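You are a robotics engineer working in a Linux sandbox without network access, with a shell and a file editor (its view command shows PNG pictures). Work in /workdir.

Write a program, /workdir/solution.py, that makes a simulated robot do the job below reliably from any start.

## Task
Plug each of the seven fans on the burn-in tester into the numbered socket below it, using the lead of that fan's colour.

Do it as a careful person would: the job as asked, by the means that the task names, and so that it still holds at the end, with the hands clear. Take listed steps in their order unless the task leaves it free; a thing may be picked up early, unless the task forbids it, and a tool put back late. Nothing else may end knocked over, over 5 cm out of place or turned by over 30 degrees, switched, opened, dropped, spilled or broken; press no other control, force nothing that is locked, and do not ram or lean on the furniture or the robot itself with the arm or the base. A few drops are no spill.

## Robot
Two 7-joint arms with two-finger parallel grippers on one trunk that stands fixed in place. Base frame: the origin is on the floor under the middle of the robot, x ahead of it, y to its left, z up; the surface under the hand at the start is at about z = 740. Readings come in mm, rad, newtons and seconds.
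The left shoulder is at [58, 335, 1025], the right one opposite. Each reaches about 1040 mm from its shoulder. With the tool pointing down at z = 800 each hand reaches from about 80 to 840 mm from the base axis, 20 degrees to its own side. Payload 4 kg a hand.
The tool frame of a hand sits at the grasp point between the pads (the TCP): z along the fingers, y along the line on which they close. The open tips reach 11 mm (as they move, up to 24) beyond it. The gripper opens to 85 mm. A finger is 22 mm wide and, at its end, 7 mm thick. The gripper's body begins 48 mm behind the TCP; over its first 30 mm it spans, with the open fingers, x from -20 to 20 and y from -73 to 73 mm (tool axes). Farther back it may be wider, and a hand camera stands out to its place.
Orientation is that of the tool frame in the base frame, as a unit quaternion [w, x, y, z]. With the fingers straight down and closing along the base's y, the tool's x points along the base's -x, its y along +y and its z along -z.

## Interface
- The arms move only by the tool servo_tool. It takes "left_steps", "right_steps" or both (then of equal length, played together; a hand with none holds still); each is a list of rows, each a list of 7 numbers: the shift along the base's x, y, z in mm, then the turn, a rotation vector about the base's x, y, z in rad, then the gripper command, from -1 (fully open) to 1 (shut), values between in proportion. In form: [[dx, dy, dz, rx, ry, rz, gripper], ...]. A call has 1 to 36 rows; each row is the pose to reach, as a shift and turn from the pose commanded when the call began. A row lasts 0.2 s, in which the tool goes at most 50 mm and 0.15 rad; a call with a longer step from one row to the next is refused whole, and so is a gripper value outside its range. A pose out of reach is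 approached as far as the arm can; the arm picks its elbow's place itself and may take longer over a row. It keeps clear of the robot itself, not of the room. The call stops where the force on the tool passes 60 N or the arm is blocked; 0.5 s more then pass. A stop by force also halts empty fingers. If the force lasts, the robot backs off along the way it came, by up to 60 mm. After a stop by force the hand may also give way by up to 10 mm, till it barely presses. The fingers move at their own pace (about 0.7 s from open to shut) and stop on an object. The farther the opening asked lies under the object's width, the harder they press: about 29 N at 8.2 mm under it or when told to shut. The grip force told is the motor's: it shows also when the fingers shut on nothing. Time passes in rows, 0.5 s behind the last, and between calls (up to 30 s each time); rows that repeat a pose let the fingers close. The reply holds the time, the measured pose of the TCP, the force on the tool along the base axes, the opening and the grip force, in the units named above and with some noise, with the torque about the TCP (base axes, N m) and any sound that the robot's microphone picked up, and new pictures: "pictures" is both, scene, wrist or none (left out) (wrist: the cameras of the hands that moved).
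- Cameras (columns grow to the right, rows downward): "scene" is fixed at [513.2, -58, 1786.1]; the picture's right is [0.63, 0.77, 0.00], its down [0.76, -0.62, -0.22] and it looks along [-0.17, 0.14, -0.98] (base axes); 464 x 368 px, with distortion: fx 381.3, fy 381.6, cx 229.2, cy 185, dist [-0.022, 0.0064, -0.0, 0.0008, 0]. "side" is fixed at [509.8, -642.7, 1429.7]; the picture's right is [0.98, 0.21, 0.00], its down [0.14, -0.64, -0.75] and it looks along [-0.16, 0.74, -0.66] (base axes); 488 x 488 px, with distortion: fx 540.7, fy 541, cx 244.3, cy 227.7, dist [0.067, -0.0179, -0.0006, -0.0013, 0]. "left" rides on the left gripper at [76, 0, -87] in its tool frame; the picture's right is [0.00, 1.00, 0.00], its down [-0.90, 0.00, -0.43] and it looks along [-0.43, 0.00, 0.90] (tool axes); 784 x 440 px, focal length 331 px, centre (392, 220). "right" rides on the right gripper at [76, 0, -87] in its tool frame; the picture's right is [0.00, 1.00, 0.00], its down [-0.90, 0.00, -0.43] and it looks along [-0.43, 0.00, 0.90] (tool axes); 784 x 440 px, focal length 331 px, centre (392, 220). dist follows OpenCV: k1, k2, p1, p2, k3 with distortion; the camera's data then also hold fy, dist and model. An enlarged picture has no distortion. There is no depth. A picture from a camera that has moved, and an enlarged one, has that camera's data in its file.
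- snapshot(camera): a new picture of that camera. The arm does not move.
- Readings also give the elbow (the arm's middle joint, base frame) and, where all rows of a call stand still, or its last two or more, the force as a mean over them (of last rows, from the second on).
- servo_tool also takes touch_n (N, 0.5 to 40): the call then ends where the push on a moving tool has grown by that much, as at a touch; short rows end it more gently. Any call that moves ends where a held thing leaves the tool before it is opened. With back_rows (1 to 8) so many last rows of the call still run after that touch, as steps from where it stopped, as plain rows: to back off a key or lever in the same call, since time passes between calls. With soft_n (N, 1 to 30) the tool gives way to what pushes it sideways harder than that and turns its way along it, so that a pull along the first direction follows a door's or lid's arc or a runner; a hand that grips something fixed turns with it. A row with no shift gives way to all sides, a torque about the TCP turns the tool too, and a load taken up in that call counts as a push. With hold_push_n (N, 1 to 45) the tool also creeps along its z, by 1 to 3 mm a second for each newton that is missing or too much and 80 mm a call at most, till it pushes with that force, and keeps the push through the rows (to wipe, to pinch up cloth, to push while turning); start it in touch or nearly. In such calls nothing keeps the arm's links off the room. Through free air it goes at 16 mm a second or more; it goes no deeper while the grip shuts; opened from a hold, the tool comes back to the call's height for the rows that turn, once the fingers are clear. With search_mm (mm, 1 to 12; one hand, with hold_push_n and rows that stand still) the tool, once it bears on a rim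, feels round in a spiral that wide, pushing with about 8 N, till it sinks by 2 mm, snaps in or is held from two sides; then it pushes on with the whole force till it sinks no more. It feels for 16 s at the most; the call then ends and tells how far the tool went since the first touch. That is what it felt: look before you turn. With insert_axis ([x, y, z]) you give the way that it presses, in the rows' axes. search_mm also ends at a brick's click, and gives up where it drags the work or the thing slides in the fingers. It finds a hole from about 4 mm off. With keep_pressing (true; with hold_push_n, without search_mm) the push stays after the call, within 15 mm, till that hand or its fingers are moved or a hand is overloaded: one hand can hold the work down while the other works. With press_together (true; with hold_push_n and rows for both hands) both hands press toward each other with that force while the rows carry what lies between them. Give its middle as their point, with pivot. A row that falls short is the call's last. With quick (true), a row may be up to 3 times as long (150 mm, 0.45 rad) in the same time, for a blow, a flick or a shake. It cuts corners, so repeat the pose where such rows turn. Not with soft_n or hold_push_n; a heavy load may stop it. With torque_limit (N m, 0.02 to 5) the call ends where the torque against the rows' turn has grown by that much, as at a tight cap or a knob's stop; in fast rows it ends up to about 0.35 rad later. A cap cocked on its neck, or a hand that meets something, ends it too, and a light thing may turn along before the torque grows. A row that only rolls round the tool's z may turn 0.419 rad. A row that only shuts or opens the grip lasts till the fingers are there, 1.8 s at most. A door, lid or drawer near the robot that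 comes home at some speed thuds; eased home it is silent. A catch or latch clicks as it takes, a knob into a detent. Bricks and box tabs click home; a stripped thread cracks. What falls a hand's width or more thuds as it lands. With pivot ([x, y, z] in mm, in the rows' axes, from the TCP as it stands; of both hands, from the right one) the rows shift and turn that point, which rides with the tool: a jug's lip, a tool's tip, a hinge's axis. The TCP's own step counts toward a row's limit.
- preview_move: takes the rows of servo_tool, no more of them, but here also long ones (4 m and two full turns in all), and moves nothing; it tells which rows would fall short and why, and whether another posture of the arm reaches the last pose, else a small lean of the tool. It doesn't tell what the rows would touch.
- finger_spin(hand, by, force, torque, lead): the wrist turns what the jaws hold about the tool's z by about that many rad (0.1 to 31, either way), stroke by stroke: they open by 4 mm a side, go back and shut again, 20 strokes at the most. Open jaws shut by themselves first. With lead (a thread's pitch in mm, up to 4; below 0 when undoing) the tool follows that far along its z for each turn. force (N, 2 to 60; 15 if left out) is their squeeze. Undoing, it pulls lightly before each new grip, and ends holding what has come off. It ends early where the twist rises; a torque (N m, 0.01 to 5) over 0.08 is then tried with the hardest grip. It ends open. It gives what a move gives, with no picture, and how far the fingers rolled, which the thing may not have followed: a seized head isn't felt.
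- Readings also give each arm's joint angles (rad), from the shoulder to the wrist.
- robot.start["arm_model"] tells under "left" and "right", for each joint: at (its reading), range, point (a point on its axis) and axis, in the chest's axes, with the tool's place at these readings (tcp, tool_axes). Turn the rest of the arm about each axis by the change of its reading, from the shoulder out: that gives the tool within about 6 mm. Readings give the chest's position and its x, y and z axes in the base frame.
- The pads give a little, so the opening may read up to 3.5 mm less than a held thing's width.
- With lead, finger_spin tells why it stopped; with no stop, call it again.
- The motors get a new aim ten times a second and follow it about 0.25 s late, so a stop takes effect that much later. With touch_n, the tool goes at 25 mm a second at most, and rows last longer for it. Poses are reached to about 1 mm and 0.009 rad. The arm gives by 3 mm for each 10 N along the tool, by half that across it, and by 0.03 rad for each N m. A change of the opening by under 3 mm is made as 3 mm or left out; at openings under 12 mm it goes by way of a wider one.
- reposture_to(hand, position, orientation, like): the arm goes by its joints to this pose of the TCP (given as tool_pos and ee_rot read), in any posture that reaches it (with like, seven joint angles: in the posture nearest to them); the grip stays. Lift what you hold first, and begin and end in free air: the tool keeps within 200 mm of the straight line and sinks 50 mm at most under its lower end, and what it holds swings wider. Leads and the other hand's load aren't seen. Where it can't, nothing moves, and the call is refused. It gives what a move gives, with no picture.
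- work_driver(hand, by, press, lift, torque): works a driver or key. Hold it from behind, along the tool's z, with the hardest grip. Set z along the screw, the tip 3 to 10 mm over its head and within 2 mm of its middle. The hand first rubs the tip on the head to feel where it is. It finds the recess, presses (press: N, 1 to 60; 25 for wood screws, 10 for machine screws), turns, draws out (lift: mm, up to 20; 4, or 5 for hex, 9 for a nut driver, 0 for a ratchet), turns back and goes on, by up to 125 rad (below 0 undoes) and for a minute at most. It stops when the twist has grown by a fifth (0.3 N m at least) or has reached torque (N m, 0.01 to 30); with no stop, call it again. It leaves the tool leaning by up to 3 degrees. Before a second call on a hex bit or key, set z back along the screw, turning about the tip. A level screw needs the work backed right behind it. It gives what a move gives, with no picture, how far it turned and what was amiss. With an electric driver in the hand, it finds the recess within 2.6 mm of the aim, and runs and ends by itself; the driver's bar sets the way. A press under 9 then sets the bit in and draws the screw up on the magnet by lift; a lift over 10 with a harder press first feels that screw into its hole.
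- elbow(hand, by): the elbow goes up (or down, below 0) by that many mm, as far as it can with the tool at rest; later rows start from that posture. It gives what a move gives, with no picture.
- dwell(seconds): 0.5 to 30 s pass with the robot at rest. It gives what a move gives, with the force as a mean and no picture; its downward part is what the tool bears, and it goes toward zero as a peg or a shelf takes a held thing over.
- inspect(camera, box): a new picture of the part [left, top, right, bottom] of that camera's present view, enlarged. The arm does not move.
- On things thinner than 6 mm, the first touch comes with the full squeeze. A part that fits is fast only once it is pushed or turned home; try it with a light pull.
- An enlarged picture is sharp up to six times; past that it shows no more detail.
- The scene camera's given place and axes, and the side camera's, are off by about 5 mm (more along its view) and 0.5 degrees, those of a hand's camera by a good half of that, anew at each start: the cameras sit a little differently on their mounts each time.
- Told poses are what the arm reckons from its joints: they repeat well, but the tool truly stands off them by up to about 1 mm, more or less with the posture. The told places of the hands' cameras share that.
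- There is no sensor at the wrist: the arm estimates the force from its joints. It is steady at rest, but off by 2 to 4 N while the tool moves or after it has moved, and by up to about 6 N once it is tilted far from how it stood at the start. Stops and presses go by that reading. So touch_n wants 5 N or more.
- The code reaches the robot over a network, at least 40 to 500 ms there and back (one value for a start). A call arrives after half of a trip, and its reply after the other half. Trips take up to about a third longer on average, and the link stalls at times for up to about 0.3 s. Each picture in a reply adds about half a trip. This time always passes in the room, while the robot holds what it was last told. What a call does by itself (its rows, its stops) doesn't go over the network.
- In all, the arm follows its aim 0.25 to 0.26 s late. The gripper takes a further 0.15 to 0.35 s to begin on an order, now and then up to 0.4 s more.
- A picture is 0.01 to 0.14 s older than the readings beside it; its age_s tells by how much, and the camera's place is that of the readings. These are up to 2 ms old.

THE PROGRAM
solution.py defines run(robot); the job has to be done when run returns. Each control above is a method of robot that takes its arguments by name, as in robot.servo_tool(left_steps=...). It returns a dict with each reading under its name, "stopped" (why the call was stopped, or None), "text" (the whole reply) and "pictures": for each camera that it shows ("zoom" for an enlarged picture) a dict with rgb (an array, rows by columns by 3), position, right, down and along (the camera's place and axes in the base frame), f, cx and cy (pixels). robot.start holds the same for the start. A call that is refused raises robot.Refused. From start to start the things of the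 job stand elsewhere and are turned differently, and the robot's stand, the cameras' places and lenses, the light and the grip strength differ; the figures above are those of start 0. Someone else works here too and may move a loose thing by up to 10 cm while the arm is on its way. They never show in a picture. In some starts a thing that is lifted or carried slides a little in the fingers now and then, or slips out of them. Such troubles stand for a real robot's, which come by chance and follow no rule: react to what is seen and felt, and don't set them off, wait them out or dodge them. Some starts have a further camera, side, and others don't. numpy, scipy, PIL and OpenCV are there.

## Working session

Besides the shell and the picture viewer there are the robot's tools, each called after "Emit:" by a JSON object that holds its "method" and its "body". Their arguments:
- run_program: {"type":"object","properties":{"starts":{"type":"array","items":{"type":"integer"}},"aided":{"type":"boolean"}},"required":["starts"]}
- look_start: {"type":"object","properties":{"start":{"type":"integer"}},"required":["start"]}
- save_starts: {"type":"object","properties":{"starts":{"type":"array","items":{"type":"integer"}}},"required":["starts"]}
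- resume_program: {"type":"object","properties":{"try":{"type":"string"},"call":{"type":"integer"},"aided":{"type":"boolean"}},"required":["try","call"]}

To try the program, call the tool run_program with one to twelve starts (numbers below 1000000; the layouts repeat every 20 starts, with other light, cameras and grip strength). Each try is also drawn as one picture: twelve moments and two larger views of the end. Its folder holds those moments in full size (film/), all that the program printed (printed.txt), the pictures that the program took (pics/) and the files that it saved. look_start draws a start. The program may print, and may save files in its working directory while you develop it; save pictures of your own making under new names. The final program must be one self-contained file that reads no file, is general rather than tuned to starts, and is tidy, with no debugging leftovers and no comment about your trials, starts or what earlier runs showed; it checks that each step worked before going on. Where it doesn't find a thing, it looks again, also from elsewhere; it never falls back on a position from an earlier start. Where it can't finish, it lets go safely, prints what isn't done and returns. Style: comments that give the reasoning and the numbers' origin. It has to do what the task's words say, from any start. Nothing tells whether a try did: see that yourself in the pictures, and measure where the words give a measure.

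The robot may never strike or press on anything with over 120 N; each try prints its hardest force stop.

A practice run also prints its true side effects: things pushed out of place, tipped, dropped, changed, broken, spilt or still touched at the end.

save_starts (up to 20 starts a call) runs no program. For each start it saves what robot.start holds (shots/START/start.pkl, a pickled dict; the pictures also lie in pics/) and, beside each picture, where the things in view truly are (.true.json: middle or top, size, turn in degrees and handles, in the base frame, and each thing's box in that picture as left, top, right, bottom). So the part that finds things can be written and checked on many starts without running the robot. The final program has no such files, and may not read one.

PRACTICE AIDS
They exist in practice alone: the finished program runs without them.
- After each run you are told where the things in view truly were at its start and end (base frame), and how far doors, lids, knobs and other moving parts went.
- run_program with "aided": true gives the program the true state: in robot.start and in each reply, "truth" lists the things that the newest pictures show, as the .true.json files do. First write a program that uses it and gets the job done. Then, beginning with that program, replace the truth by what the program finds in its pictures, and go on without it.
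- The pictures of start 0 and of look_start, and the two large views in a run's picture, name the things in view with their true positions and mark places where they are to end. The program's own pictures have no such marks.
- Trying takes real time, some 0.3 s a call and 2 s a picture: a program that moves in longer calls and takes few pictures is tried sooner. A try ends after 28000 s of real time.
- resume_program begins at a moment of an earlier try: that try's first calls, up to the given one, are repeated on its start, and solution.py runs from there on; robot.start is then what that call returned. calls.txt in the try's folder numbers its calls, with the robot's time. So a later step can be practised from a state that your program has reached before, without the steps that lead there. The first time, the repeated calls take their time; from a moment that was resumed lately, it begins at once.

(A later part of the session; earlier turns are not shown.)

Emit:
{"method": "run_program", "body": {"starts": [0], "aided": true}}

```text
start 0: the program ran to its end; ended at 27 s after 14 calls; force stops 0; side effects: none; picture: runs/003_start0/film.png
truly, at the start (base frame, mm): test lead middle [360.0, 316.0, 742.0]; wide plug middle [433.0, 346.0, 744.0], turned -83.0 degrees; small plug middle [437.0, 306.0, 744.0], turned -83.0 degrees; test lead middle [369.0, 179.0, 742.0]; wide plug middle [439.0, 215.0, 744.0], turned -78.0 degrees; small plug middle [447.0, 176.0, 744.0], turned -78.0 degrees; test lead middle [358.0, 111.0, 742.0]; wide plug middle [436.0, 128.0, 744.0], turned -92.0 degrees; small plug middle [434.0, 88.0, 744.0], turned -92.0 degrees; test lead middle [342.0, 20.0, 742.0]; wide plug middle [416.0, 48.0, 744.0],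 turned -84.0 degrees; small plug middle [420.0, 9.0, 744.0], turned -84.0 degrees; test lead middle [316.0, -73.0, 742.0]; wide plug middle [386.0, -36.0, 744.0], turned -77.0 degrees; small plug middle [395.0, -75.0, 744.0], turned -77.0 degrees; test lead middle [340.0, -140.0, 742.0]
truly, at the end (base frame, mm): test lead middle [360.0, 316.0, 742.0]; wide plug middle [433.0, 346.0, 744.0], turned -83.0 degrees; small plug middle [437.0, 306.0, 744.0], turned -83.0 degrees; test lead middle [369.0, 179.0, 742.0]; wide plug middle [439.0, 215.0, 744.0], turned -78.0 degrees; small plug middle [447.0, 176.0, 744.0], turned -78.0 degrees; test lead middle [358.0, 111.0, 742.0]; wide plug middle [436.0, 128.0, 744.0], turned -92.0 degrees; small plug middle [434.0, 88.0, 744.0], turned -92.0 degrees; test lead middle [342.0, 20.0, 742.0]; wide plug middle [416.0, 48.0, 744.0], turned -84.0 degrees; small plug middle [420.0, 9.0, 744.0], turned -84.0 degrees; test lead middle [316.0, -73.0, 742.0]; wide plug middle [386.0, -36.0, 744.0], turned -77.0 degrees; small plug middle [395.0, -75.0, 744.0], turned -77.0 degrees; test lead middle [340.0, -140.0, 742.0]
.8, 100.5, 860.2]
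left_ee_rot: [0.001, -0.002, 1.0, 0.002]
left_force: [-1.1, 1.3, 0.5]
left_mean force: [-0.39, 1.24, 0.42]
left_wrist_torque: [-0.23, -0.19, -0.37]
left_opening: 85.3
left_grasp_force: 0.0
left_joint angles: [-0.154, 1.351, -1.689, 1.504, 1.36, 1.705, 1.759]
left_elbow: [462.8, 405.0, 1123.0]
right_tool_pos: [379.7, -300.2, 1050.2]
right_ee_rot: [0.0, -0.001, 1.0, 0.0]
right_force: [-0.5, 0.8, -0.8]
right_mean force: [-0.47, 0.81, -0.75]
right_wrist_torque: [-0.02, 0.1, 0.17]
right_opening: 85.3
right_grasp_force: 0.0
right_joint angles: [0.199, 0.042, 0.115, 1.805, -0.005, 1.295, 3.061]
right_elbow: [79.2, -331.9, 1444.9]
left joints allow a turn about the tool's z of: [1.222, -6.283]
chest position: [0.0, -0.1, 1024.7]
chest axes: [[1.0, 0.0, 0.0], [0.0, 1.0, 0.0], [0.0, 0.0, 1.0]]
time: 24.5
left_tool_pos: [349.5, 99.6, 799.9]
left_ee_rot: [0.001, -0.002, 1.0, 0.001]
left_force: [-0.8, -0.4, -0.9]
left_mean force: [-1.36, -0.31, -0.92]
left_wrist_torque: [0.15, -0.05, -0.01]
left_opening: 85.3
left_grasp_force: 0.2
left_joint angles: [-0.115, 1.384, -1.651, 2.065, 1.37, 1.555, 1.183]
left_elbow: [468.0, 390.0, 1109.0]
right_tool_pos: [379.7, -300.2, 1050.1]
right_ee_rot: [0.0, -0.001, 1.0, 0.0]
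right_force: [-0.6, 0.7, -1.0]
right_mean force: [-0.59, 0.66, -1.04]
right_wrist_torque: [0.0, 0.09, 0.18]
right_opening: 85.3
right_grasp_force: 0.1
right_joint angles: [0.199, 0.042, 0.115, 1.805, -0.005, 1.295, 3.061]
right_elbow: [79.2, -331.9, 1444.9]
left joints allow a turn about the tool's z of: [1.92, -6.283]
chest position: [0.0, -0.1, 1024.7]
chest axes: [[1.0, 0.0, 0.0], [0.0, 1.0, 0.0], [0.0, 0.0, 1.0]]
time: 26.3
left_tool_pos: [349.9, 99.9, 799.8]
left_ee_rot: [-0.002, 0.003, 1.0, -0.002]
left_force: [-0.7, 0.0, -0.9]
left_mean force: [-0.76, 0.01, -0.99]
left_wrist_torque: [0.24, -0.09, -0.05]
left_opening: 0.0
left_grasp_force: 23.1
left_joint angles: [-0.124, 1.388, -1.655, 2.065, 1.368, 1.552, 1.199]
left_elbow: [468.1, 393.0, 1108.0]
right_tool_pos: [379.7, -300.2, 1050.1]
right_ee_rot: [0.0, -0.001, 1.0, 0.0]
right_force: [-0.7, 0.7, -1.1]
right_mean force: [-0.63, 0.65, -1.07]
right_wrist_torque: [0.01, 0.08, 0.19]
right_opening: 85.3
right_grasp_force: 0.1
right_joint angles: [0.199, 0.042, 0.115, 1.805, -0.005, 1.295, 3.061]
right_elbow: [79.2, -331.9, 1444.9]
left joints allow a turn about the tool's z of: [1.92, -6.283]
chest position: [0.0, -0.1, 1024.7]
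chest axes: [[1.0, 0.0, 0.0], [0.0, 1.0, 0.0], [0.0, 0.0, 1.0]]
```

```bash
cd /workdir; ls -R runs/003_start0 | head -80; cat runs/003_start0/calls.txt | cut -c1-200; head -40 runs/003_start0/printed.txt
```

```text
runs/003_start0:
calls.txt
film
film.png
log.pkl
pics
printed.txt
solution.py

runs/003_start0/film:
00_0s.png
01_7s.png
02_7s.png
03_14s.png
04_14s.png
05_19s.png
06_19s.png
07_21s.png
08_21s.png
09_26s.png
10_26s.png
11_27s.png

runs/003_start0/pics:
000_left.json
000_left.png
000_right.json
000_right.png
000_scene.json
000_scene.png
000_side.json
000_side.png
002_left.json
002_left.png
003_left.json
003_left.png
005_left.json
005_left.png
006_zoom.json
006_zoom.png
007_zoom.json
007_zoom.png
008_zoom.json
008_zoom.png
009_left.json
009_left.png
011_left.json
011_left.png
012_left.json
012_left.png
014_left.json
014_left.png
014_scene.json
014_scene.png
015_left.json
015_left.png
016_left.json
016_left.png
017_left.json
017_left.png
017_scene.json
017_scene.png
1 2.4 s servo_tool
2 4.5 s servo_tool
3 6.9 s servo_tool
4 8.6 s servo_tool
5 8.8 s inspect
6 9.0 s inspect
7 9.3 s inspect
8 13.9 s servo_tool
9 16.8 s servo_tool
10 19.2 s servo_tool
11 20.7 s servo_tool
12 22.3 s servo_tool
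13 24.5 s servo_tool
14 26.3 s servo_tool
time: 2.4
left_tool_pos: [418.5, 191.0, 1126.2]
left_ee_rot: [0.001, 0.0, 1.0, -0.001]
left_force: [-0.1, 0.0, -0.1]
left_mean force: [-0.07, -0.08, -0.12]
left_wrist_torque: [0.09, 0.16, -0.07]
left_opening: 85.3
left_grasp_force: 0.0
left_joint angles: [-0.408, 0.321, -1.096, 1.393, 0.284, 1.595, 2.484]
left_elbow: [173.9, 388.9, 1426.2]
right_tool_pos: [379.7, -299.8, 1049.7]
right_ee_rot: [0.0, -0.001, 1.0, 0.001]
right_force: [0.3, 0.2, -0.2]
right_mean force: [0.32, -0.15, -0.54]
right_wrist_torque: [0.04, 0.24, 0.23]
right_opening: 85.3
right_grasp_force: 0.1
right_joint angles: [0.199, 0.042, 0.115, 1.806, -0.005, 1.295, 3.061]
right_elbow: [79.2, -331.9, 1444.9]
right joints allow a turn about the tool's z of: [6.109, 0.0]
chest position: [0.0, -0.1, 1024.7]
chest axes: [[1.0, 0.0, 0.0], [0.0, 1.0, 0.0], [0.0, 0.0, 1.0]]
time: 4.5
left_tool_pos: [399.7, 100.3, 949.3]
left_ee_rot: [0.0, 0.0, 1.0, 0.0]
left_force: [-0.4, 0.2, -0.2]
left_mean force: [-0.19, -0.33, -1.14]
left_wrist_torque: [0.08, -0.08, -0.16]
left_opening: 85.3
left_grasp_force: 0.1
left_joint angles: [-0.061, 0.518, -0.962, 1.751, 0.468, 1.121, 2.091]
left_elbow: [263.1, 350.0, 1393.2]
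right_tool_pos: [379.8, -299.8, 1049.8]
right_ee_rot: [0.0, -0.001, 1.0, 0.0]
right_force: [0.2, -0.2, -0.2]
right_mean force: [0.15, -0.11, -0.09]
right_wrist_torque: [0.12, 0.2, 0.25]
right_opening: 85.3
right_grasp_force: 0.0
right_joint angles: [0.199, 0.042, 0.115, 1.806, -0.005, 1.295, 3.06]
```

View /workdir/runs/003_start0/pics/003_left.png

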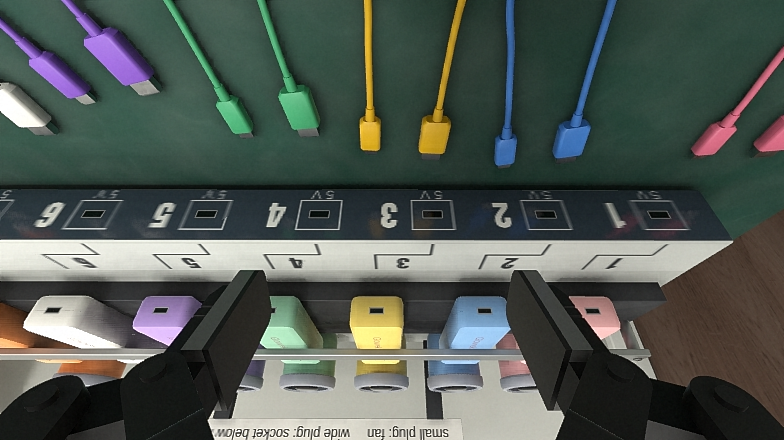

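View /workdir/runs/003_start0/pics/005_left.png

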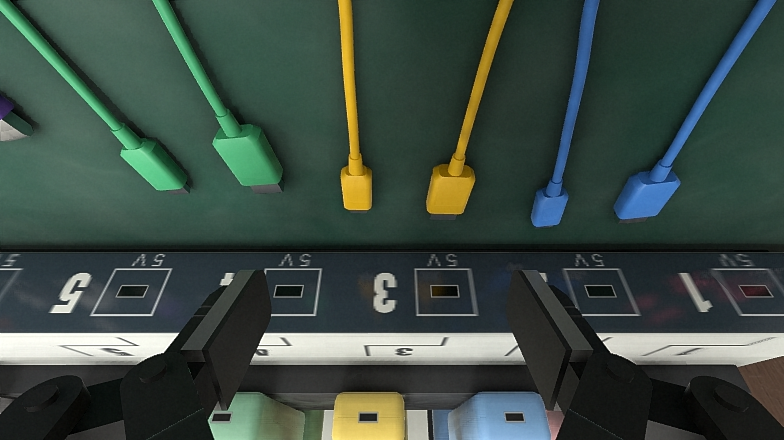

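View /workdir/runs/003_start0/pics/006_zoom.png

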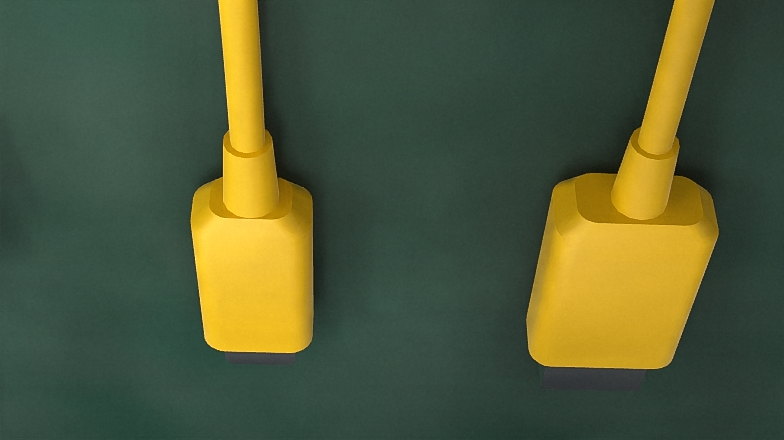

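View /workdir/runs/003_start0/pics/012_left.png

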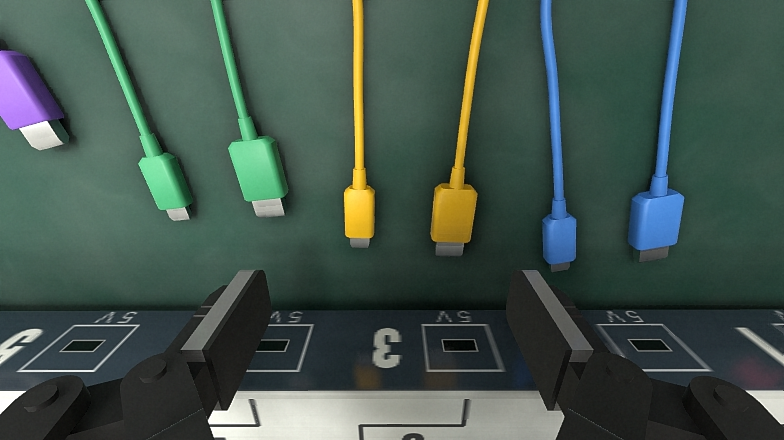

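View /workdir/runs/003_start0/pics/007_zoom.png

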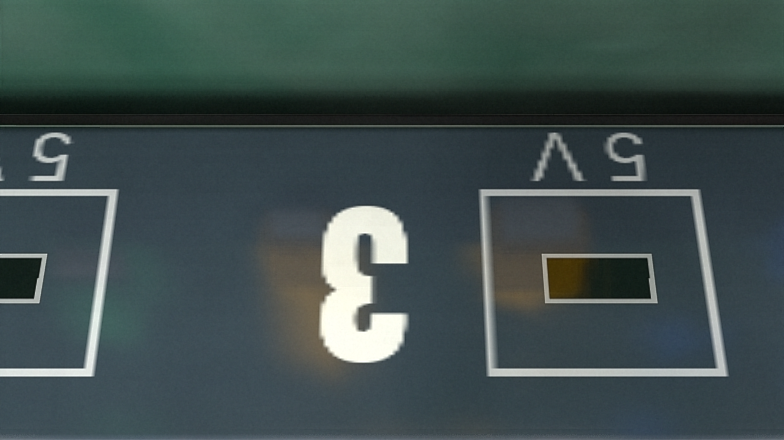

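View /workdir/runs/003_start0/pics/017_left.png

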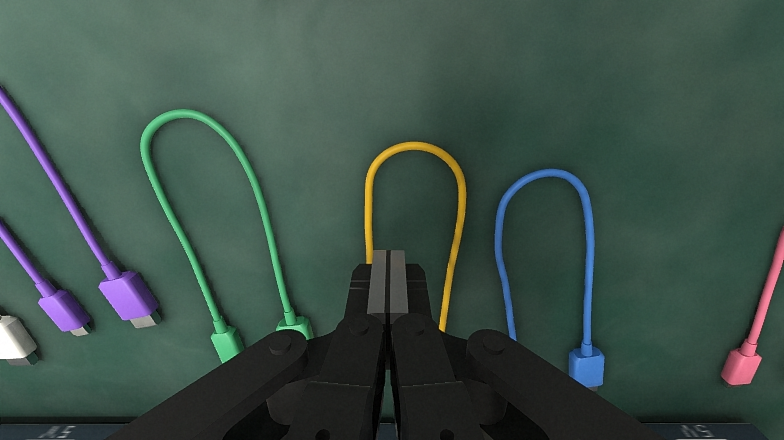

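```bash
cd /workdir; cat > tri.py <<'EOF'
import numpy as np, pickle, json
def cam(f): 
    c=json.load(open(f)); return {k:(np.array(v) if isinstance(v,list) else v) for k,v in c.items()}
def ray(c,u,v):
    d=c['along']+c['right']*(u-c['cx'])/c['f']+c['down']*(v-c['cy'])/c['f']; return d/np.linalg.norm(d)
def tri(obs):
    A=np.zeros((3,3));b=np.zeros(3)
    for c,u,v in obs:
        d=ray(c,u,v);M=np.eye(3)-np.outer(d,d);A+=M;b+=M@c['position']
    return np.linalg.solve(A,b)
def onplane(c,u,v,ax,val):
    d=ray(c,u,v); return c['position']+d*(val-c['position'][ax])/d[ax]
if __name__=='__main__':
    P='runs/003_start0/pics/'
    a,b,c=cam(P+'003_left.json'),cam(P+'005_left.json'),cam(P+'012_left.json')
    z=cam(P+'007_zoom.json'); print(z,b)
    print('sock3',tri([(a,433,214),(b,444,291),(c,459,345)]))
    print('sock4',tri([(a,319,214),(b,289,291),(c,272,345)]))
    print('sock5',tri([(a,206,214),(b,132,291),(c,82,345)]))
    print('sock2',tri([(a,546,214),(b,600,291),(c,648,345)]))
    print('fan3',tri([(a,376,310),(b,368,417)]))
    print('fan2',tri([(a,485,310),(b,514,417)]))
    x=tri([(a,433,214),(b,444,291),(c,459,345)])[0]
    for p in [(480,189),(699,189),(727,376),(488,376),(542,254),(654,254),(657,302),(545,302),(547,258),(650,258),(653,298),(549,298),(600,125),(600,438)]: print(p,onplane(z,*p,0,x).round(2))
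    print('top',onplane(b,392,332,0,x), 'end',onplane(a,732,240,0,x))
EOF
python3 tri.py; python3 -c "
import pickle
l=pickle.load(open('/workdir/runs/003_start0/log.pkl','rb'))
print(l[3].keys()); print(l[4].keys()); print(l[4]['text']); print(l[3]['truth'])
for r in l: 
  if 'left_joint angles' in r: print(r['left_tool_pos'],r['left_joint angles'],r['left_elbow'], r['stopped'])
"; sed -n 85,135p runs/003_start0/printed.txt
```

```text
{'position': array([320.7,  99.9, 838.5]), 'right': array([-3.0e-04,  1.0e+00,  1.3e-03]), 'down': array([ 0.5679, -0.001 ,  0.8231]), 'along': array([ 0.8231,  0.0011, -0.5679]), 'f': 1298.5, 'cx': 392.0, 'cy': 0.5, 'age_s': 0.039} {'position': array([320.7,  99.9, 838.4]), 'right': array([-3.0e-04,  1.0e+00,  1.5e-03]), 'down': array([ 0.5682, -0.0011,  0.8229]), 'along': array([ 0.8229,  0.0012, -0.5682]), 'f': 331.2, 'cx': 392.0, 'cy': 220.0, 'age_s': 0.036}
sock3 [485.14589769 128.04948254 770.08064731]
sock4 [485.88232194  46.05691402 769.46029243]
sock5 [484.29391388 -35.37765542 770.45796316]
sock2 [484.06128974 208.96844675 770.91825461]
fan3 [530.82975605  86.78022778 824.12485915]
fan2 [530.75954265 166.9965917  824.20893582]
(480, 189) [485.15 112.38 757.08]
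(699, 189) [485.15 143.01 757.12]
(727, 376) [485.15 143.01 783.61]
(488, 376) [485.15 112.35 783.57]
(542, 254) [485.15 120.4  766.83]
(654, 254) [485.15 135.59 766.84]
(657, 302) [485.15 135.19 773.66]
(545, 302) [485.15 120.34 773.64]
(547, 258) [485.15 121.04 767.41]
(650, 258) [485.15 134.98 767.42]
(653, 298) [485.15 134.73 773.1 ]
(549, 298) [485.15 120.91 773.09]
(600, 125) [485.15 130.11 746.9 ]
(600, 438) [485.15 125.99 791.43]
top [485.14589769 100.03414616 791.42974675] end [485.14589769 330.21861835 791.31258973]
dict_keys(['stopped', 'text', 'time', 'left_tool_pos', 'left_ee_rot', 'left_force', 'left_mean force', 'left_wrist_torque', 'left_opening', 'left_grasp_force', 'left_joint angles', 'left_elbow', 'right_tool_pos', 'right_ee_rot', 'right_force', 'right_mean force', 'right_wrist_torque', 'right_opening', 'right_grasp_force', 'right_joint angles', 'right_elbow', "left joints allow a turn about the tool's z of", 'chest position', 'chest axes', 'truth', 'pictures'])
dict_keys(['stopped', 'text', '3.92 times; it has an f, cx and cy of its own', 'truth', 'pictures'])
3.92 times; it has an f, cx and cy of its own
[{'name': 'test lead', 'centre': [360.0, 316.0, 742.0], 'corners': [[316.0, 324.0, 742.0], [319.0, 296.0, 742.0], [420.0, 304.0, 744.0], [413.0, 343.0, 744.0]], 'top_z': 745.0}, {'name': 'wide plug', 'centre': [433.0, 346.0, 744.0], 'size': [17.0, 9.0, 40.0], 'yaw': -83.0, 'tilt': 90, 'foot_top_z': [740.0, 749.0]}, {'name': 'small plug', 'centre': [437.0, 306.0, 744.0], 'size': [12.0, 8.0, 36.0], 'yaw': -83.0, 'tilt': 90, 'foot_top_z': [740.0, 748.0]}, {'name': 'test lead', 'centre': [369.0, 179.0, 742.0], 'corners': [[322.0, 180.0, 742.0], [330.0, 156.0, 742.0], [429.0, 172.0, 744.0], [419.0, 211.0, 744.0]], 'top_z': 745.0}, {'name': 'wide plug', 'centre':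 [439.0, 215.0, 744.0], 'size': [17.0, 9.0, 40.0], 'yaw': -78.0, 'tilt': 90, 'foot_top_z': [740.0, 749.0]}, {'name': 'small plug', 'centre': [447.0, 176.0, 744.0], 'size': [12.0, 8.0, 36.0], 'yaw': -78.0, 'tilt': 90, 'foot_top_z': [740.0, 748.0]}, {'name': 'test lead', 'centre': [358.0, 111.0, 742.0], 'corners': [[314.0, 96.0, 742.0], [416.0, 89.0, 744.0], [416.0, 129.0, 744.0], [315.0, 128.0, 742.0]], 'top_z': 745.0}, {'name': 'wide plug', 'centre': [436.0, 128.0, 744.0], 'size': [17.0, 9.0, 40.0], 'yaw': -92.0, 'tilt': 90, 'foot_top_z': [740.0, 749.0]}, {'name': 'small plug', 'centre': [434.0, 88.0, 744.0], 'size': [12.0, 8.0, 36.0], 'yaw': -92.0, 'tilt': 90, 'foot_top_z': [740.0, 748.0]}, {'name': 'test lead', 'centre': [342.0, 20.0, 742.0], 'corners': [[297.0, 25.0, 742.0], [304.0, -3.0, 742.0], [402.0, 7.0, 744.0], [396.0, 46.0, 744.0]], 'top_z': 745.0}, {'name': 'wide plug', 'centre': [416.0, 48.0, 744.0], 'size': [17.0, 9.0, 40.0], 'yaw': -84.0, 'tilt': 90, 'foot_top_z': [740.0, 749.0]}, {'name': 'small plug', 'centre': [420.0, 9.0, 744.0], 'size': [12.0, 8.0, 36.0], 'yaw': -84.0, 'tilt': 90, 'foot_top_z': [740.0, 748.0]}, {'name': 'test lead', 'centre': [316.0, -73.0, 742.0], 'corners': [[270.0, -69.0, 742.0], [277.0, -99.0, 742.0], [378.0, -79.0, 744.0], [366.0, -40.0, 744.0]], 'top_z': 745.0}, {'name': 'wide plug', 'centre': [386.0, -36.0, 744.0], 'size': [17.0, 9.0, 40.0], 'yaw': -77.0, 'tilt': 90, 'foot_top_z': [740.0, 749.0]}, {'name': 'small plug', 'centre': [395.0, -75.0, 744.0], 'size': [12.0, 8.0, 36.0], 'yaw': -77.0, 'tilt': 90, 'foot_top_z': [740.0, 748.0]}, {'name': 'test lead', 'centre': [340.0, -140.0, 742.0], 'corners': [[295.0, -132.0, 742.0], [301.0, -160.0, 742.0], [399.0, -155.0, 744.0], [395.0, -116.0, 744.0]], 'top_z': 745.0}]
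[418.5, 191.0, 1126.2] [-0.408, 0.321, -1.096, 1.393, 0.284, 1.595, 2.484] [173.9, 388.9, 1426.2] None
[399.7, 100.3, 949.3] [-0.061, 0.518, -0.962, 1.751, 0.468, 1.121, 2.091] [263.1, 350.0, 1393.2] None
[400.3, 99.2, 870.1] [0.623, 0.394, -0.335, 2.286, 1.36, 0.545, 1.002] [193.2, 242.2, 1413.9] None
[430.1, 100.8, 800.4] [0.618, 0.618, -0.26, 2.283, 1.808, 0.532, 0.597] [261.0, 194.0, 1369.2] None
[430.4, 249.6, 800.1] [-0.457, 1.297, -1.496, 2.532, 1.93, 1.571, 1.028] [417.2, 518.1, 1145.1] None
[429.3, -100.3, 800.0] [0.44, 1.354, -1.407, 1.703, 1.819, 1.66, 1.007] [435.1, 165.1, 1121.1] None
[450.1, 100.3, 789.8] [-0.176, 1.442, -1.627, 1.794, 1.433, 1.592, 1.524] [468.0, 414.8, 1085.0] None
[449.7, 100.3, 840.2] [-0.176, 1.361, -1.695, 1.758, 1.342, 1.648, 1.543] [462.1, 414.0, 1118.0] None
[520.8, 100.5, 860.2] [-0.154, 1.351, -1.689, 1.504, 1.36, 1.705, 1.759] [462.8, 405.0, 1123.0] None
[349.5, 99.6, 799.9] [-0.115, 1.384, -1.651, 2.065, 1.37, 1.555, 1.183] [468.0, 390.0, 1109.0] None
[349.9, 99.9, 799.8] [-0.124, 1.388, -1.655, 2.065, 1.368, 1.552, 1.199] [468.1, 393.0, 1108.0] None
right_elbow: [79.2, -331.9, 1444.9]
left joints allow a turn about the tool's z of: [3.665, -3.665]
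chest position: [0.0, -0.1, 1024.7]
chest axes: [[1.0, 0.0, 0.0], [0.0, 1.0, 0.0], [0.0, 0.0, 1.0]]
time: 13.9
left_tool_pos: [430.4, 249.6, 800.1]
left_ee_rot: [0.26, 0.0, 0.966, 0.003]
left_force: [-1.0, 0.2, 0.3]
left_mean force: [-0.51, 0.96, 0.87]
left_wrist_torque: [-0.09, 0.03, -0.42]
left_opening: 85.3
left_grasp_force: 0.0
left_joint angles: [-0.457, 1.297, -1.496, 2.532, 1.93, 1.571, 1.028]
left_elbow: [417.2, 518.1, 1145.1]
right_tool_pos: [379.9, -300.0, 1049.9]
right_ee_rot: [0.0, -0.001, 1.0, 0.0]
right_force: [-0.5, 0.8, -0.9]
right_mean force: [-0.48, 0.82, -0.99]
right_wrist_torque: [-0.09, 0.12, 0.19]
right_opening: 85.3
right_grasp_force: 0.1
right_joint angles: [0.199, 0.042, 0.115, 1.805, -0.005, 1.295, 3.061]
right_elbow: [79.2, -331.9, 1444.9]
left joints allow a turn about the tool's z of: [1.92, -4.189]
chest position: [0.0, -0.1, 1024.7]
chest axes: [[1.0, 0.0001, 0.0], [-0.0001, 1.0, 0.0], [0.0, 0.0, 1.0]]
time: 16.8
left_tool_pos: [429.3, -100.3, 800.0]
left_ee_rot: [0.258, -0.002, 0.966, 0.0]
left_force: [0.5, -0.1, 0.1]
left_mean force: [0.45, -0.66, 0.05]
left_wrist_torque: [0.05, 0.43, -0.34]
left_opening: 85.3
left_grasp_force: 0.1
left_joint angles: [0.44, 1.354, -1.407, 1.703, 1.819, 1.66, 1.007]
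left_elbow: [435.1, 165.1, 1121.1]
right_tool_pos: [379.6, -300.4, 1050.1]
right_ee_rot: [0.0, -0.001, 1.0, 0.0]
right_force: [-0.6, 0.5, -0.9]
right_mean force: [-0.63, 0.62, -0.83]
right_wrist_torque: [0.0, 0.07, 0.16]
right_opening: 85.3
right_grasp_force: 0.1
right_joint angles: [0.199, 0.042, 0.115, 1.806, -0.005, 1.295, 3.061]
right_elbow: [79.2, -331.9, 1444.9]
left joints allow a turn about the tool's z of: [2.094, -4.189]
chest position: [0.0, -0.1, 1024.7]
chest axes: [[1.0, 0.0, 0.0], [0.0, 1.0, 0.0], [0.0, 0.0, 1.0]]
time: 19.2
left_tool_pos: [450.1, 100.3, 789.8]
left_ee_rot: [0.0, 0.002, 1.0, -0.002]
```

View /workdir/runs/003_start0/film.png

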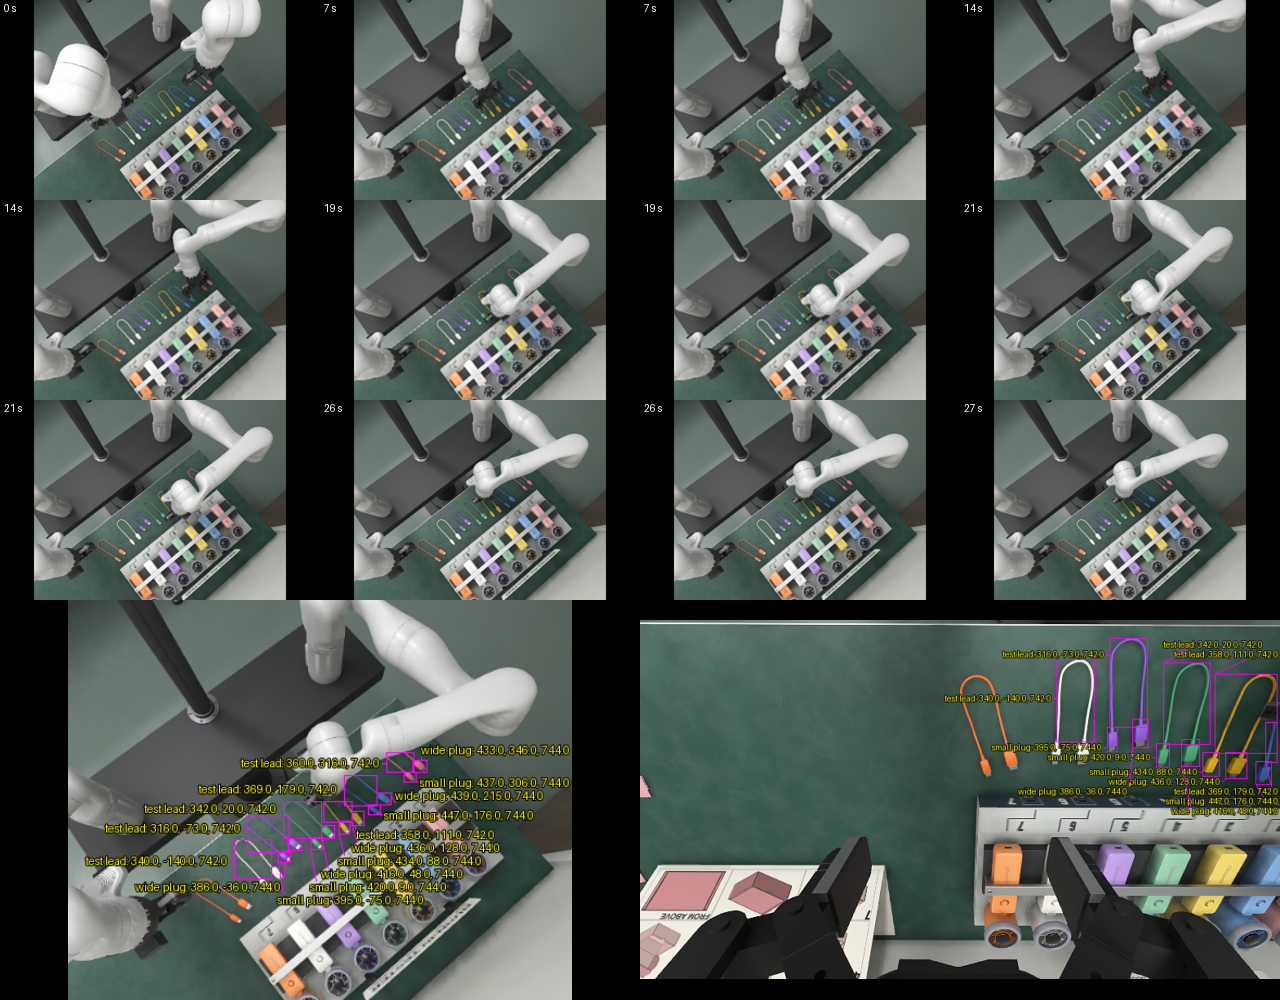

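```bash
cd /workdir; cat > xlib.py <<'EOF'
import numpy as np, pickle, cv2
from scipy.spatial.transform import Rotation as Rot
def R_of(q): return Rot.from_quat([q[1],q[2],q[3],q[0]]).as_matrix()
DOWN=np.diag([-1.,1,-1])
def pose(pitch=0,yaw=0): # pitch>0: fingers point forward
    return Rot.from_euler('z',yaw,degrees=True).as_matrix()@Rot.from_euler('y',-pitch,degrees=True).as_matrix()@DOWN
def G(mm): return 1-2*mm/85
class X:
    def __init__(s,robot): s.robot=robot; s.r=robot.start; s.log=[]; s.g={'left':-1,'right':-1}
    def show(s,h,r,tag=''):
        s.log.append(r); s.r=r
        extra=[l for l in r['text'].split('\n') if not l.startswith(('left','right','chest','time'))]
        print(tag,h,r['time'],r[h+'_tool_pos'],r[h+'_ee_rot'],'F',r[h+'_force'],r.get(h+'_mean force'),'op',r[h+'_opening'],r[h+'_grasp_force'],r['stopped'],extra)
        pickle.dump(s.log,open('log.pkl','wb'))
        return r
    def go(s,h,p=None,R=None,g=None,pics='none',v=40,hold=2,d=None,tag='',**kw):
        r=s.r; p0=np.array(r[h+'_tool_pos']); R0=R_of(r[h+'_ee_rot'])
        if g is not None: s.g[h]=g
        if d is None: d=np.zeros(3) if p is None else np.array(p)-p0
        d=np.array(d,float)
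        w=np.zeros(3) if R is None else Rot.from_matrix(R@R0.T).as_rotvec()
        n=int(max(np.linalg.norm(d)/v,np.linalg.norm(w)/.12))+1
        rows=[list(d*i/n)+list(w*i/n)+[s.g[h]] for i in range(1,n+1)]; rows+=[rows[-1]]*hold
        return s.show(h,s.robot.servo_tool(**{h+'_steps':rows},pictures=pics,**kw),tag)
    def zoom(s,h,p,w=131):
        r=s.r; R=R_of(r[h+'_ee_rot']); c=np.array(r[h+'_tool_pos'])+R@[76,0,-87]
        q=np.array([[0,1,0],[-.9018,0,-.4323],[-.4323,0,.9018]])@R.T@(np.array(p)-c)
        u,v=392+331.2*q[:2]/q[2]; hh=w*440/784
        u=np.clip(u,w/2,784-w/2); v=np.clip(v,hh/2,440-hh/2)
        z=s.robot.inspect(camera=h,box=[int(u-w/2),int(v-hh/2),int(u+w/2),int(v+hh/2)]); s.log.append(z)
        pickle.dump(s.log,open('log.pkl','wb'))
        return z
EOF
cat xlib.py > solution.py; cat >> solution.py <<'EOF'
def run(robot):
    x=X(robot); L='left'
    x.go('right',[430,-130,950],pose(0,0))
    x.go('right',[450,-90,860],pose(35,90),pics='wrist')
    x.go(L,[432,128,850],pose(0,-2),g=G(32))
    x.go(L,[432,128,785],pose(0,-2),pics='wrist')
    x.zoom(L,[436,128,745],200)
    x.go(L,[432,128,755],v=4,touch_n=6,tag='touch')
    x.go(L,d=[0,0,2.0],pics='wrist')
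    x.zoom('right',[436,128,745])
    x.go(L,g=1,hold=4,pics='wrist',tag='grip')
    x.zoom('right',[436,128,745])
    x.go(L,d=[0,0,24],v=10,pics='wrist')
    x.zoom(L,[445,128,768],160)
    x.zoom('right',[450,128,768])
EOF
```

```text
(no output)
```

Emit:
{"method": "run_program", "body": {"starts": [0]}}

```text
start 0: the program ran to its end; ended at 20 s after 13 calls; force stops 0; side effects: bi lead yellow a is still touched; picture: runs/004_start0/film.png
truly, at the start (base frame, mm): test lead middle [360.0, 316.0, 742.0]; wide plug middle [433.0, 346.0, 744.0], turned -83.0 degrees; small plug middle [437.0, 306.0, 744.0], turned -83.0 degrees; test lead middle [369.0, 179.0, 742.0]; wide plug middle [439.0, 215.0, 744.0], turned -78.0 degrees; small plug middle [447.0, 176.0, 744.0], turned -78.0 degrees; test lead middle [358.0, 111.0, 742.0]; wide plug middle [436.0, 128.0, 744.0], turned -92.0 degrees; small plug middle [434.0, 88.0, 744.0], turned -92.0 degrees; test lead middle [342.0, 20.0, 742.0]; wide plug middle [416.0, 48.0, 744.0], turned -84.0 degrees; small plug middle [420.0, 9.0, 744.0], turned -84.0 degrees; test lead middle [316.0, -73.0, 742.0]; wide plug middle [386.0, -36.0, 744.0], turned -77.0 degrees; small plug middle [395.0, -75.0, 744.0], turned -77.0 degrees; test lead middle [340.0, -140.0, 742.0]
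truly, at the end (base frame, mm): test lead middle [360.0, 316.0, 742.0]; wide plug middle [433.0, 346.0, 744.0], turned -83.0 degrees; small plug middle [437.0, 306.0, 744.0], turned -83.0 degrees; test lead middle [369.0, 179.0, 742.0]; wide plug middle [439.0, 215.0, 744.0], turned -78.0 degrees; small plug middle [447.0, 176.0, 744.0], turned -78.0 degrees; test lead middle [359.0, 112.0, 750.0]; wide plug middle [435.0, 128.0, 768.0], turned -92.0 degrees; small plug middle [434.0, 88.0, 744.0], turned -92.0 degrees; test lead middle [342.0, 20.0, 742.0]; wide plug middle [416.0, 48.0, 744.0], turned -84.0 degrees; small plug middle [420.0, 9.0, 744.0], turned -84.0 degrees; test lead middle [316.0, -73.0, 742.0]; wide plug middle [386.0, -36.0, 744.0], turned -77.0 degrees; small plug middle [395.0, -75.0, 744.0], turned -77.0 degrees; test lead middle [340.0, -140.0, 742.0]
 right 2.2 [430.0, -130.6, 950.2] [0.0, -0.001, 1.0, 0.0] F [0.3, -0.5, -0.5] [0.67, -0.34, -1.36] op 85.3 0.1 None []
 right 6.8 [448.5, -92.3, 865.5] [0.202, -0.638, 0.716, 0.201] F [1.6, 0.9, -0.5] None op 85.3 0.1 None []
 left 9.6 [431.8, 128.0, 849.6] [-0.003, 0.015, 1.0, 0.001] F [-0.3, 0.3, -0.1] [-0.13, 0.23, -0.71] op 31.5 0.1 None []
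 left 11.0 [432.2, 128.4, 785.1] [0.001, 0.02, 1.0, -0.002] F [-0.9, -0.1, -0.2] [-0.62, -0.08, -0.74] op 31.5 0.0 None []
touch left 13.5 [432.6, 127.2, 763.5] [0.001, 0.02, 1.0, -0.002] F [0.4, -0.2, 1.0] None op 31.5 0.1 stopped in row 8 (left hand): the force on the tool changed by as much as was asked; the commanded pose now lies on the row's line, as far along as the tool got ["stopped in row 8 (left hand): the force on the tool changed by as much as was asked; the commanded pose now lies on the row's line, as far along as the tool got"]
 left 14.8 [432.5, 127.4, 765.5] [0.001, 0.019, 1.0, -0.002] F [0.3, 0.1, 0.5] [0.29, 0.1, 0.52] op 31.5 0.1 None []
grip left 17.4 [432.4, 127.4, 765.5] [0.003, 0.019, 1.0, 0.002] F [0.4, 0.2, 1.0] [0.39, 0.07, 0.97] op 16.8 29.0 None []
 left 19.4 [431.8, 127.5, 789.2] [0.003, 0.019, 1.0, 0.002] F [-0.6, 0.9, -1.2] [-0.6, 0.81, -0.96] op 16.8 28.9 None []
```

```bash
cd /workdir; cat > mont.py <<'EOF'
import sys,cv2,numpy as np,glob
# usage: mont.py out cols scale files...
out,cols,sc=sys.argv[1],int(sys.argv[2]),float(sys.argv[3]); fs=sys.argv[4:]
ims=[]
for f in fs:
    im=cv2.imread(f); W,H=int(784*sc),int(440*sc)
    k=min(W/im.shape[1],H/im.shape[0]); im=cv2.resize(im,None,fx=k,fy=k,interpolation=cv2.INTER_AREA)[:H,:W]
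    c=np.zeros((H,W,3),np.uint8); c[:im.shape[0],:im.shape[1]]=im
    cv2.putText(c,f.split('/')[-1][:-4],(3,14),0,.45,(0,255,255),1); ims.append(c)
while len(ims)%cols: ims.append(np.zeros_like(ims[0]))
cv2.imwrite(out,np.vstack([np.hstack(ims[i:i+cols]) for i in range(0,len(ims),cols)]))
EOF
ls runs/004_start0/pics/*.png; python3 mont.py v/m.png 2 1 $(ls runs/004_start0/pics/*.png | tail -n +5)
```

```text
runs/004_start0/pics/000_left.png
runs/004_start0/pics/000_right.png
runs/004_start0/pics/000_scene.png
runs/004_start0/pics/000_side.png
runs/004_start0/pics/002_right.png
runs/004_start0/pics/005_left.png
runs/004_start0/pics/006_zoom.png
runs/004_start0/pics/009_left.png
runs/004_start0/pics/010_zoom.png
runs/004_start0/pics/011_left.png
runs/004_start0/pics/012_zoom.png
runs/004_start0/pics/013_left.png
runs/004_start0/pics/015_zoom.png
runs/004_start0/pics/016_zoom.png
```

View /workdir/v/m.png

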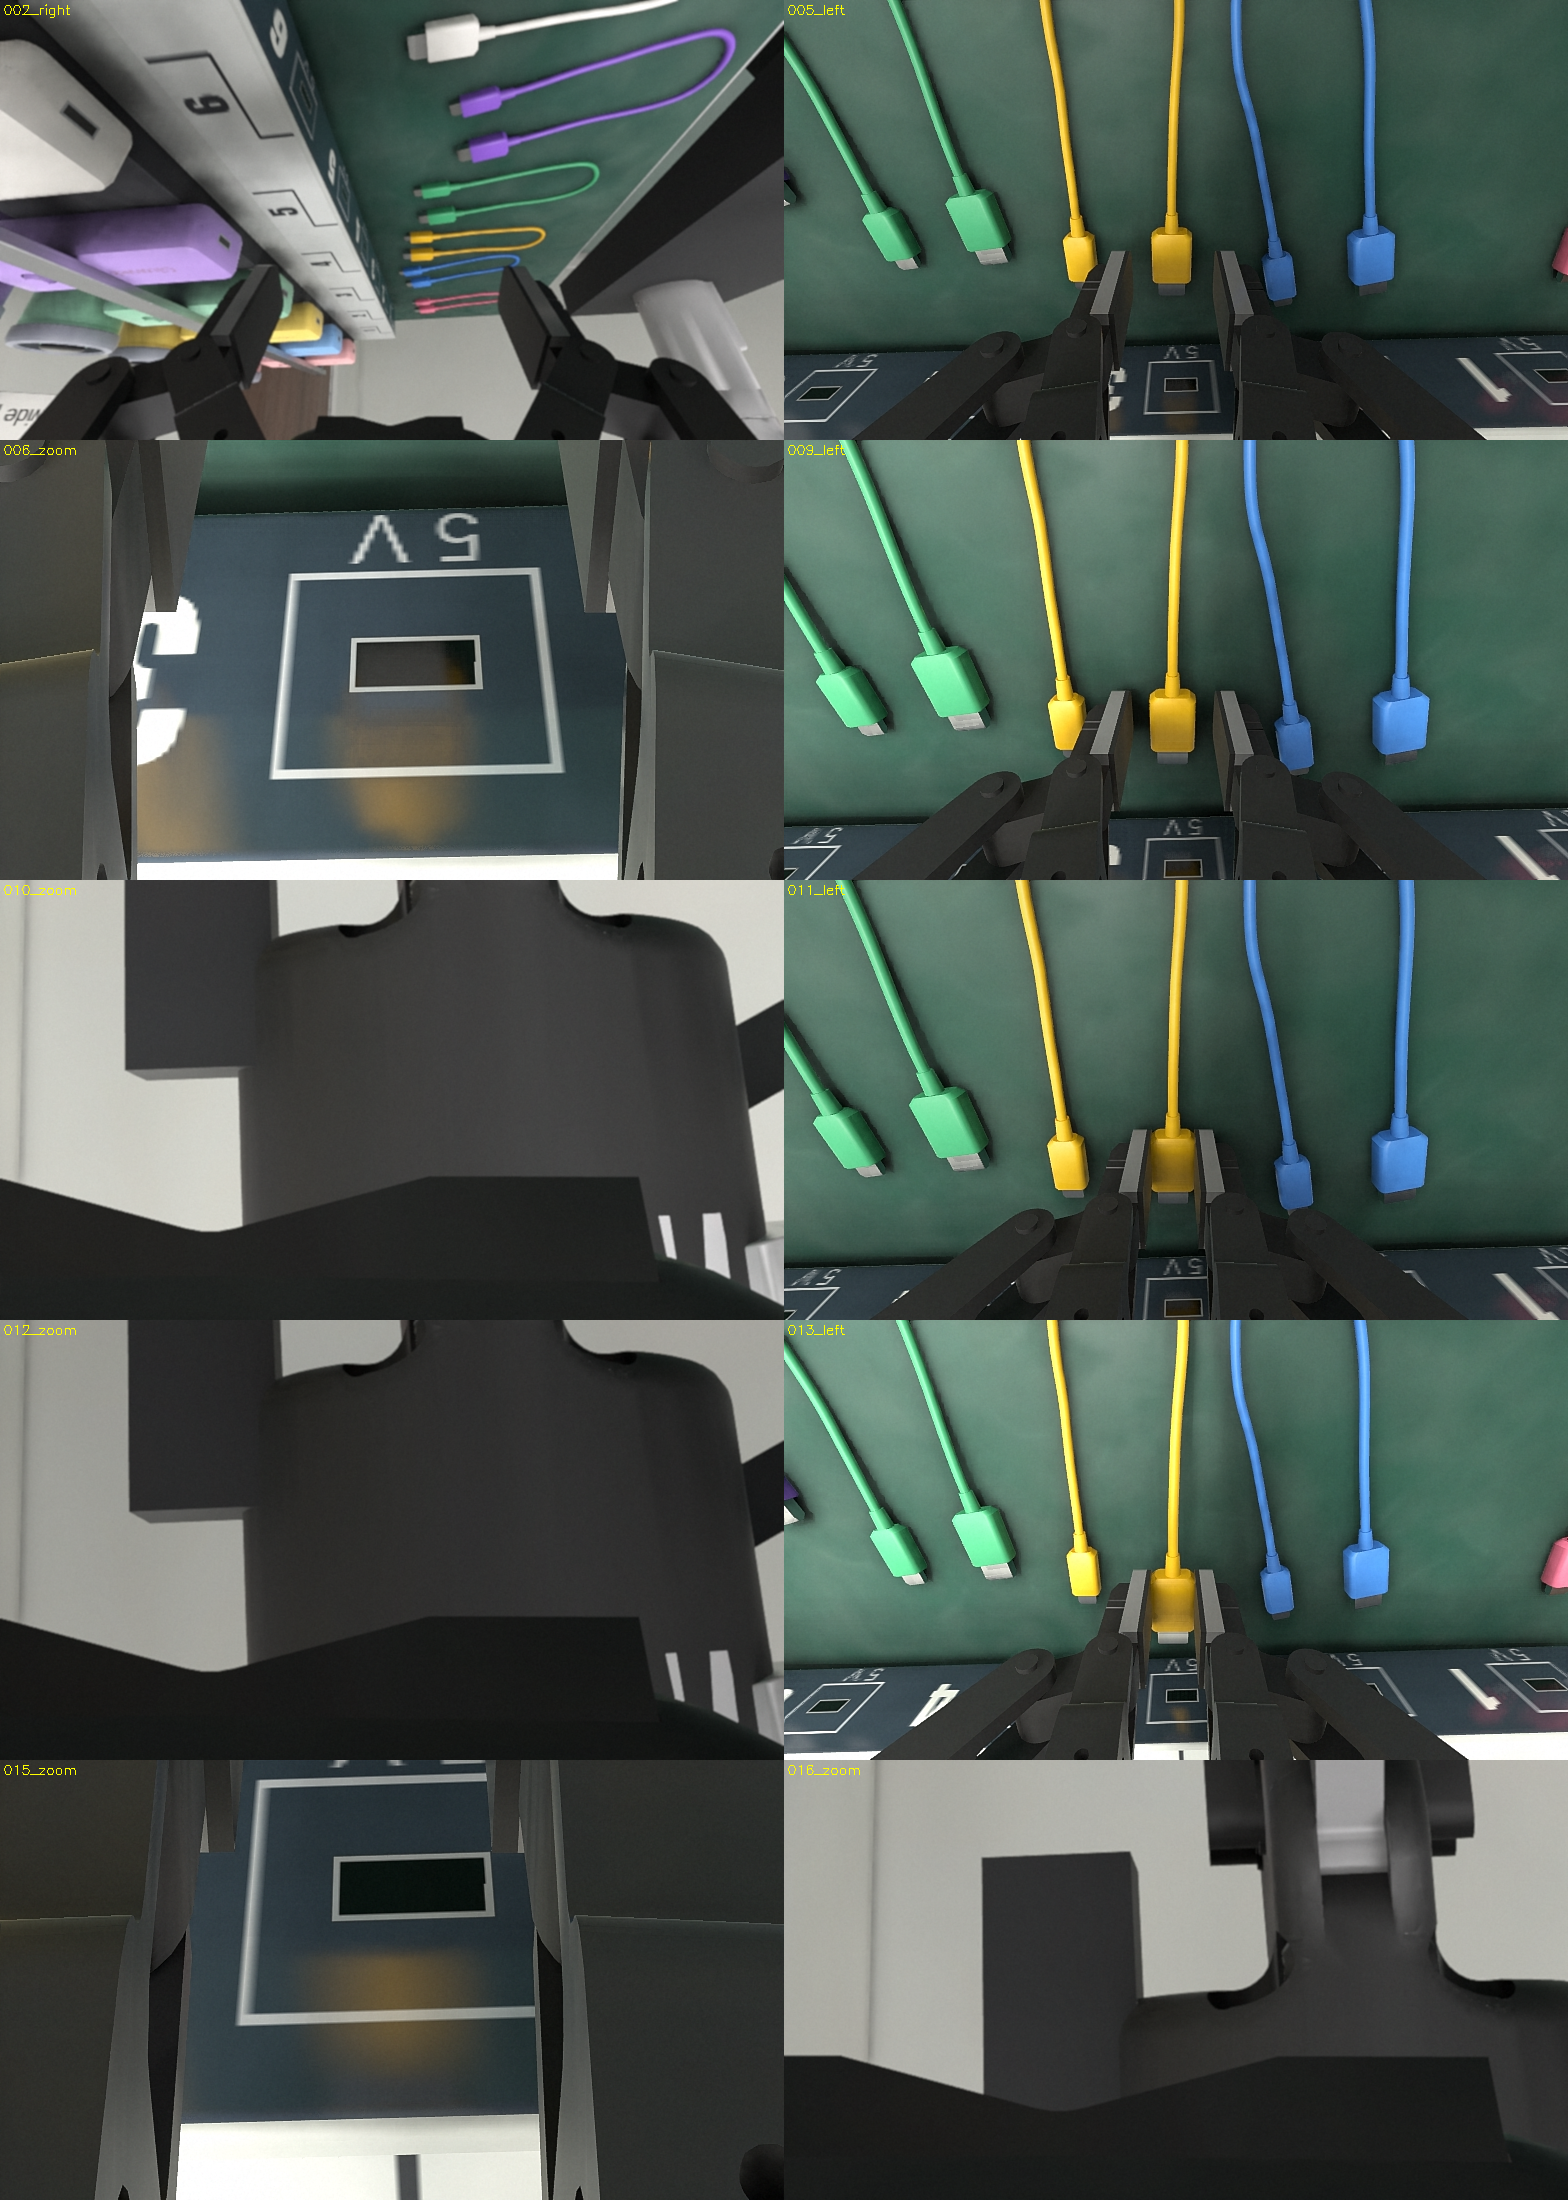

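```bash
cd /workdir; sed -i 's/u,v=392+331.2\*q\[:2\]\/q\[2\]/u,v=np.array([392,220])+331.2*q[:2]\/q[2]/' xlib.py; cat xlib.py > solution.py; cat >> solution.py <<'EOF'
def run(robot):
    x=X(robot); L='left'; x.g[L]=1
    x.zoom(L,[445,128,768],160)
    x.zoom('right',[450,128,768])
    x.go(L,[452,126.5,789.5],pose(0,0),v=10,pics='wrist')
    x.zoom(L,[478,128,768],131)
    x.zoom('right',[478,128,768])
    x.go(L,d=[0,0,0],hold=4,pics='wrist',hold_push_n=20,search_mm=3,insert_axis=[1,0,0],tag='search')
    x.zoom(L,[478,128,768],131)
    x.zoom('right',[478,128,768])
    x.go(L,d=[0,0,0],hold=4,tag='rest')
    x.go(L,d=[-3,0,0],v=1,hold=4,tag='pull')
    x.go(L,d=[3,0,0],v=1,hold=4,tag='push')
    x.go(L,g=G(30),hold=4,pics='wrist')
    x.zoom(L,[478,128,768],131)
    x.zoom('right',[478,128,768])
    x.go(L,d=[0,0,100],pics='wrist')
    x.go(L,[420,250,930],g=-1)
    x.go('right',[430,-90,900],pose(0,90))
    x.go('right',[430,-40,850],pose(10,170),pics='wrist')
    x.zoom('right',[405,-32,744])
    x.zoom('right',[412,-71,744])
EOF
```

```text
(no output)
```

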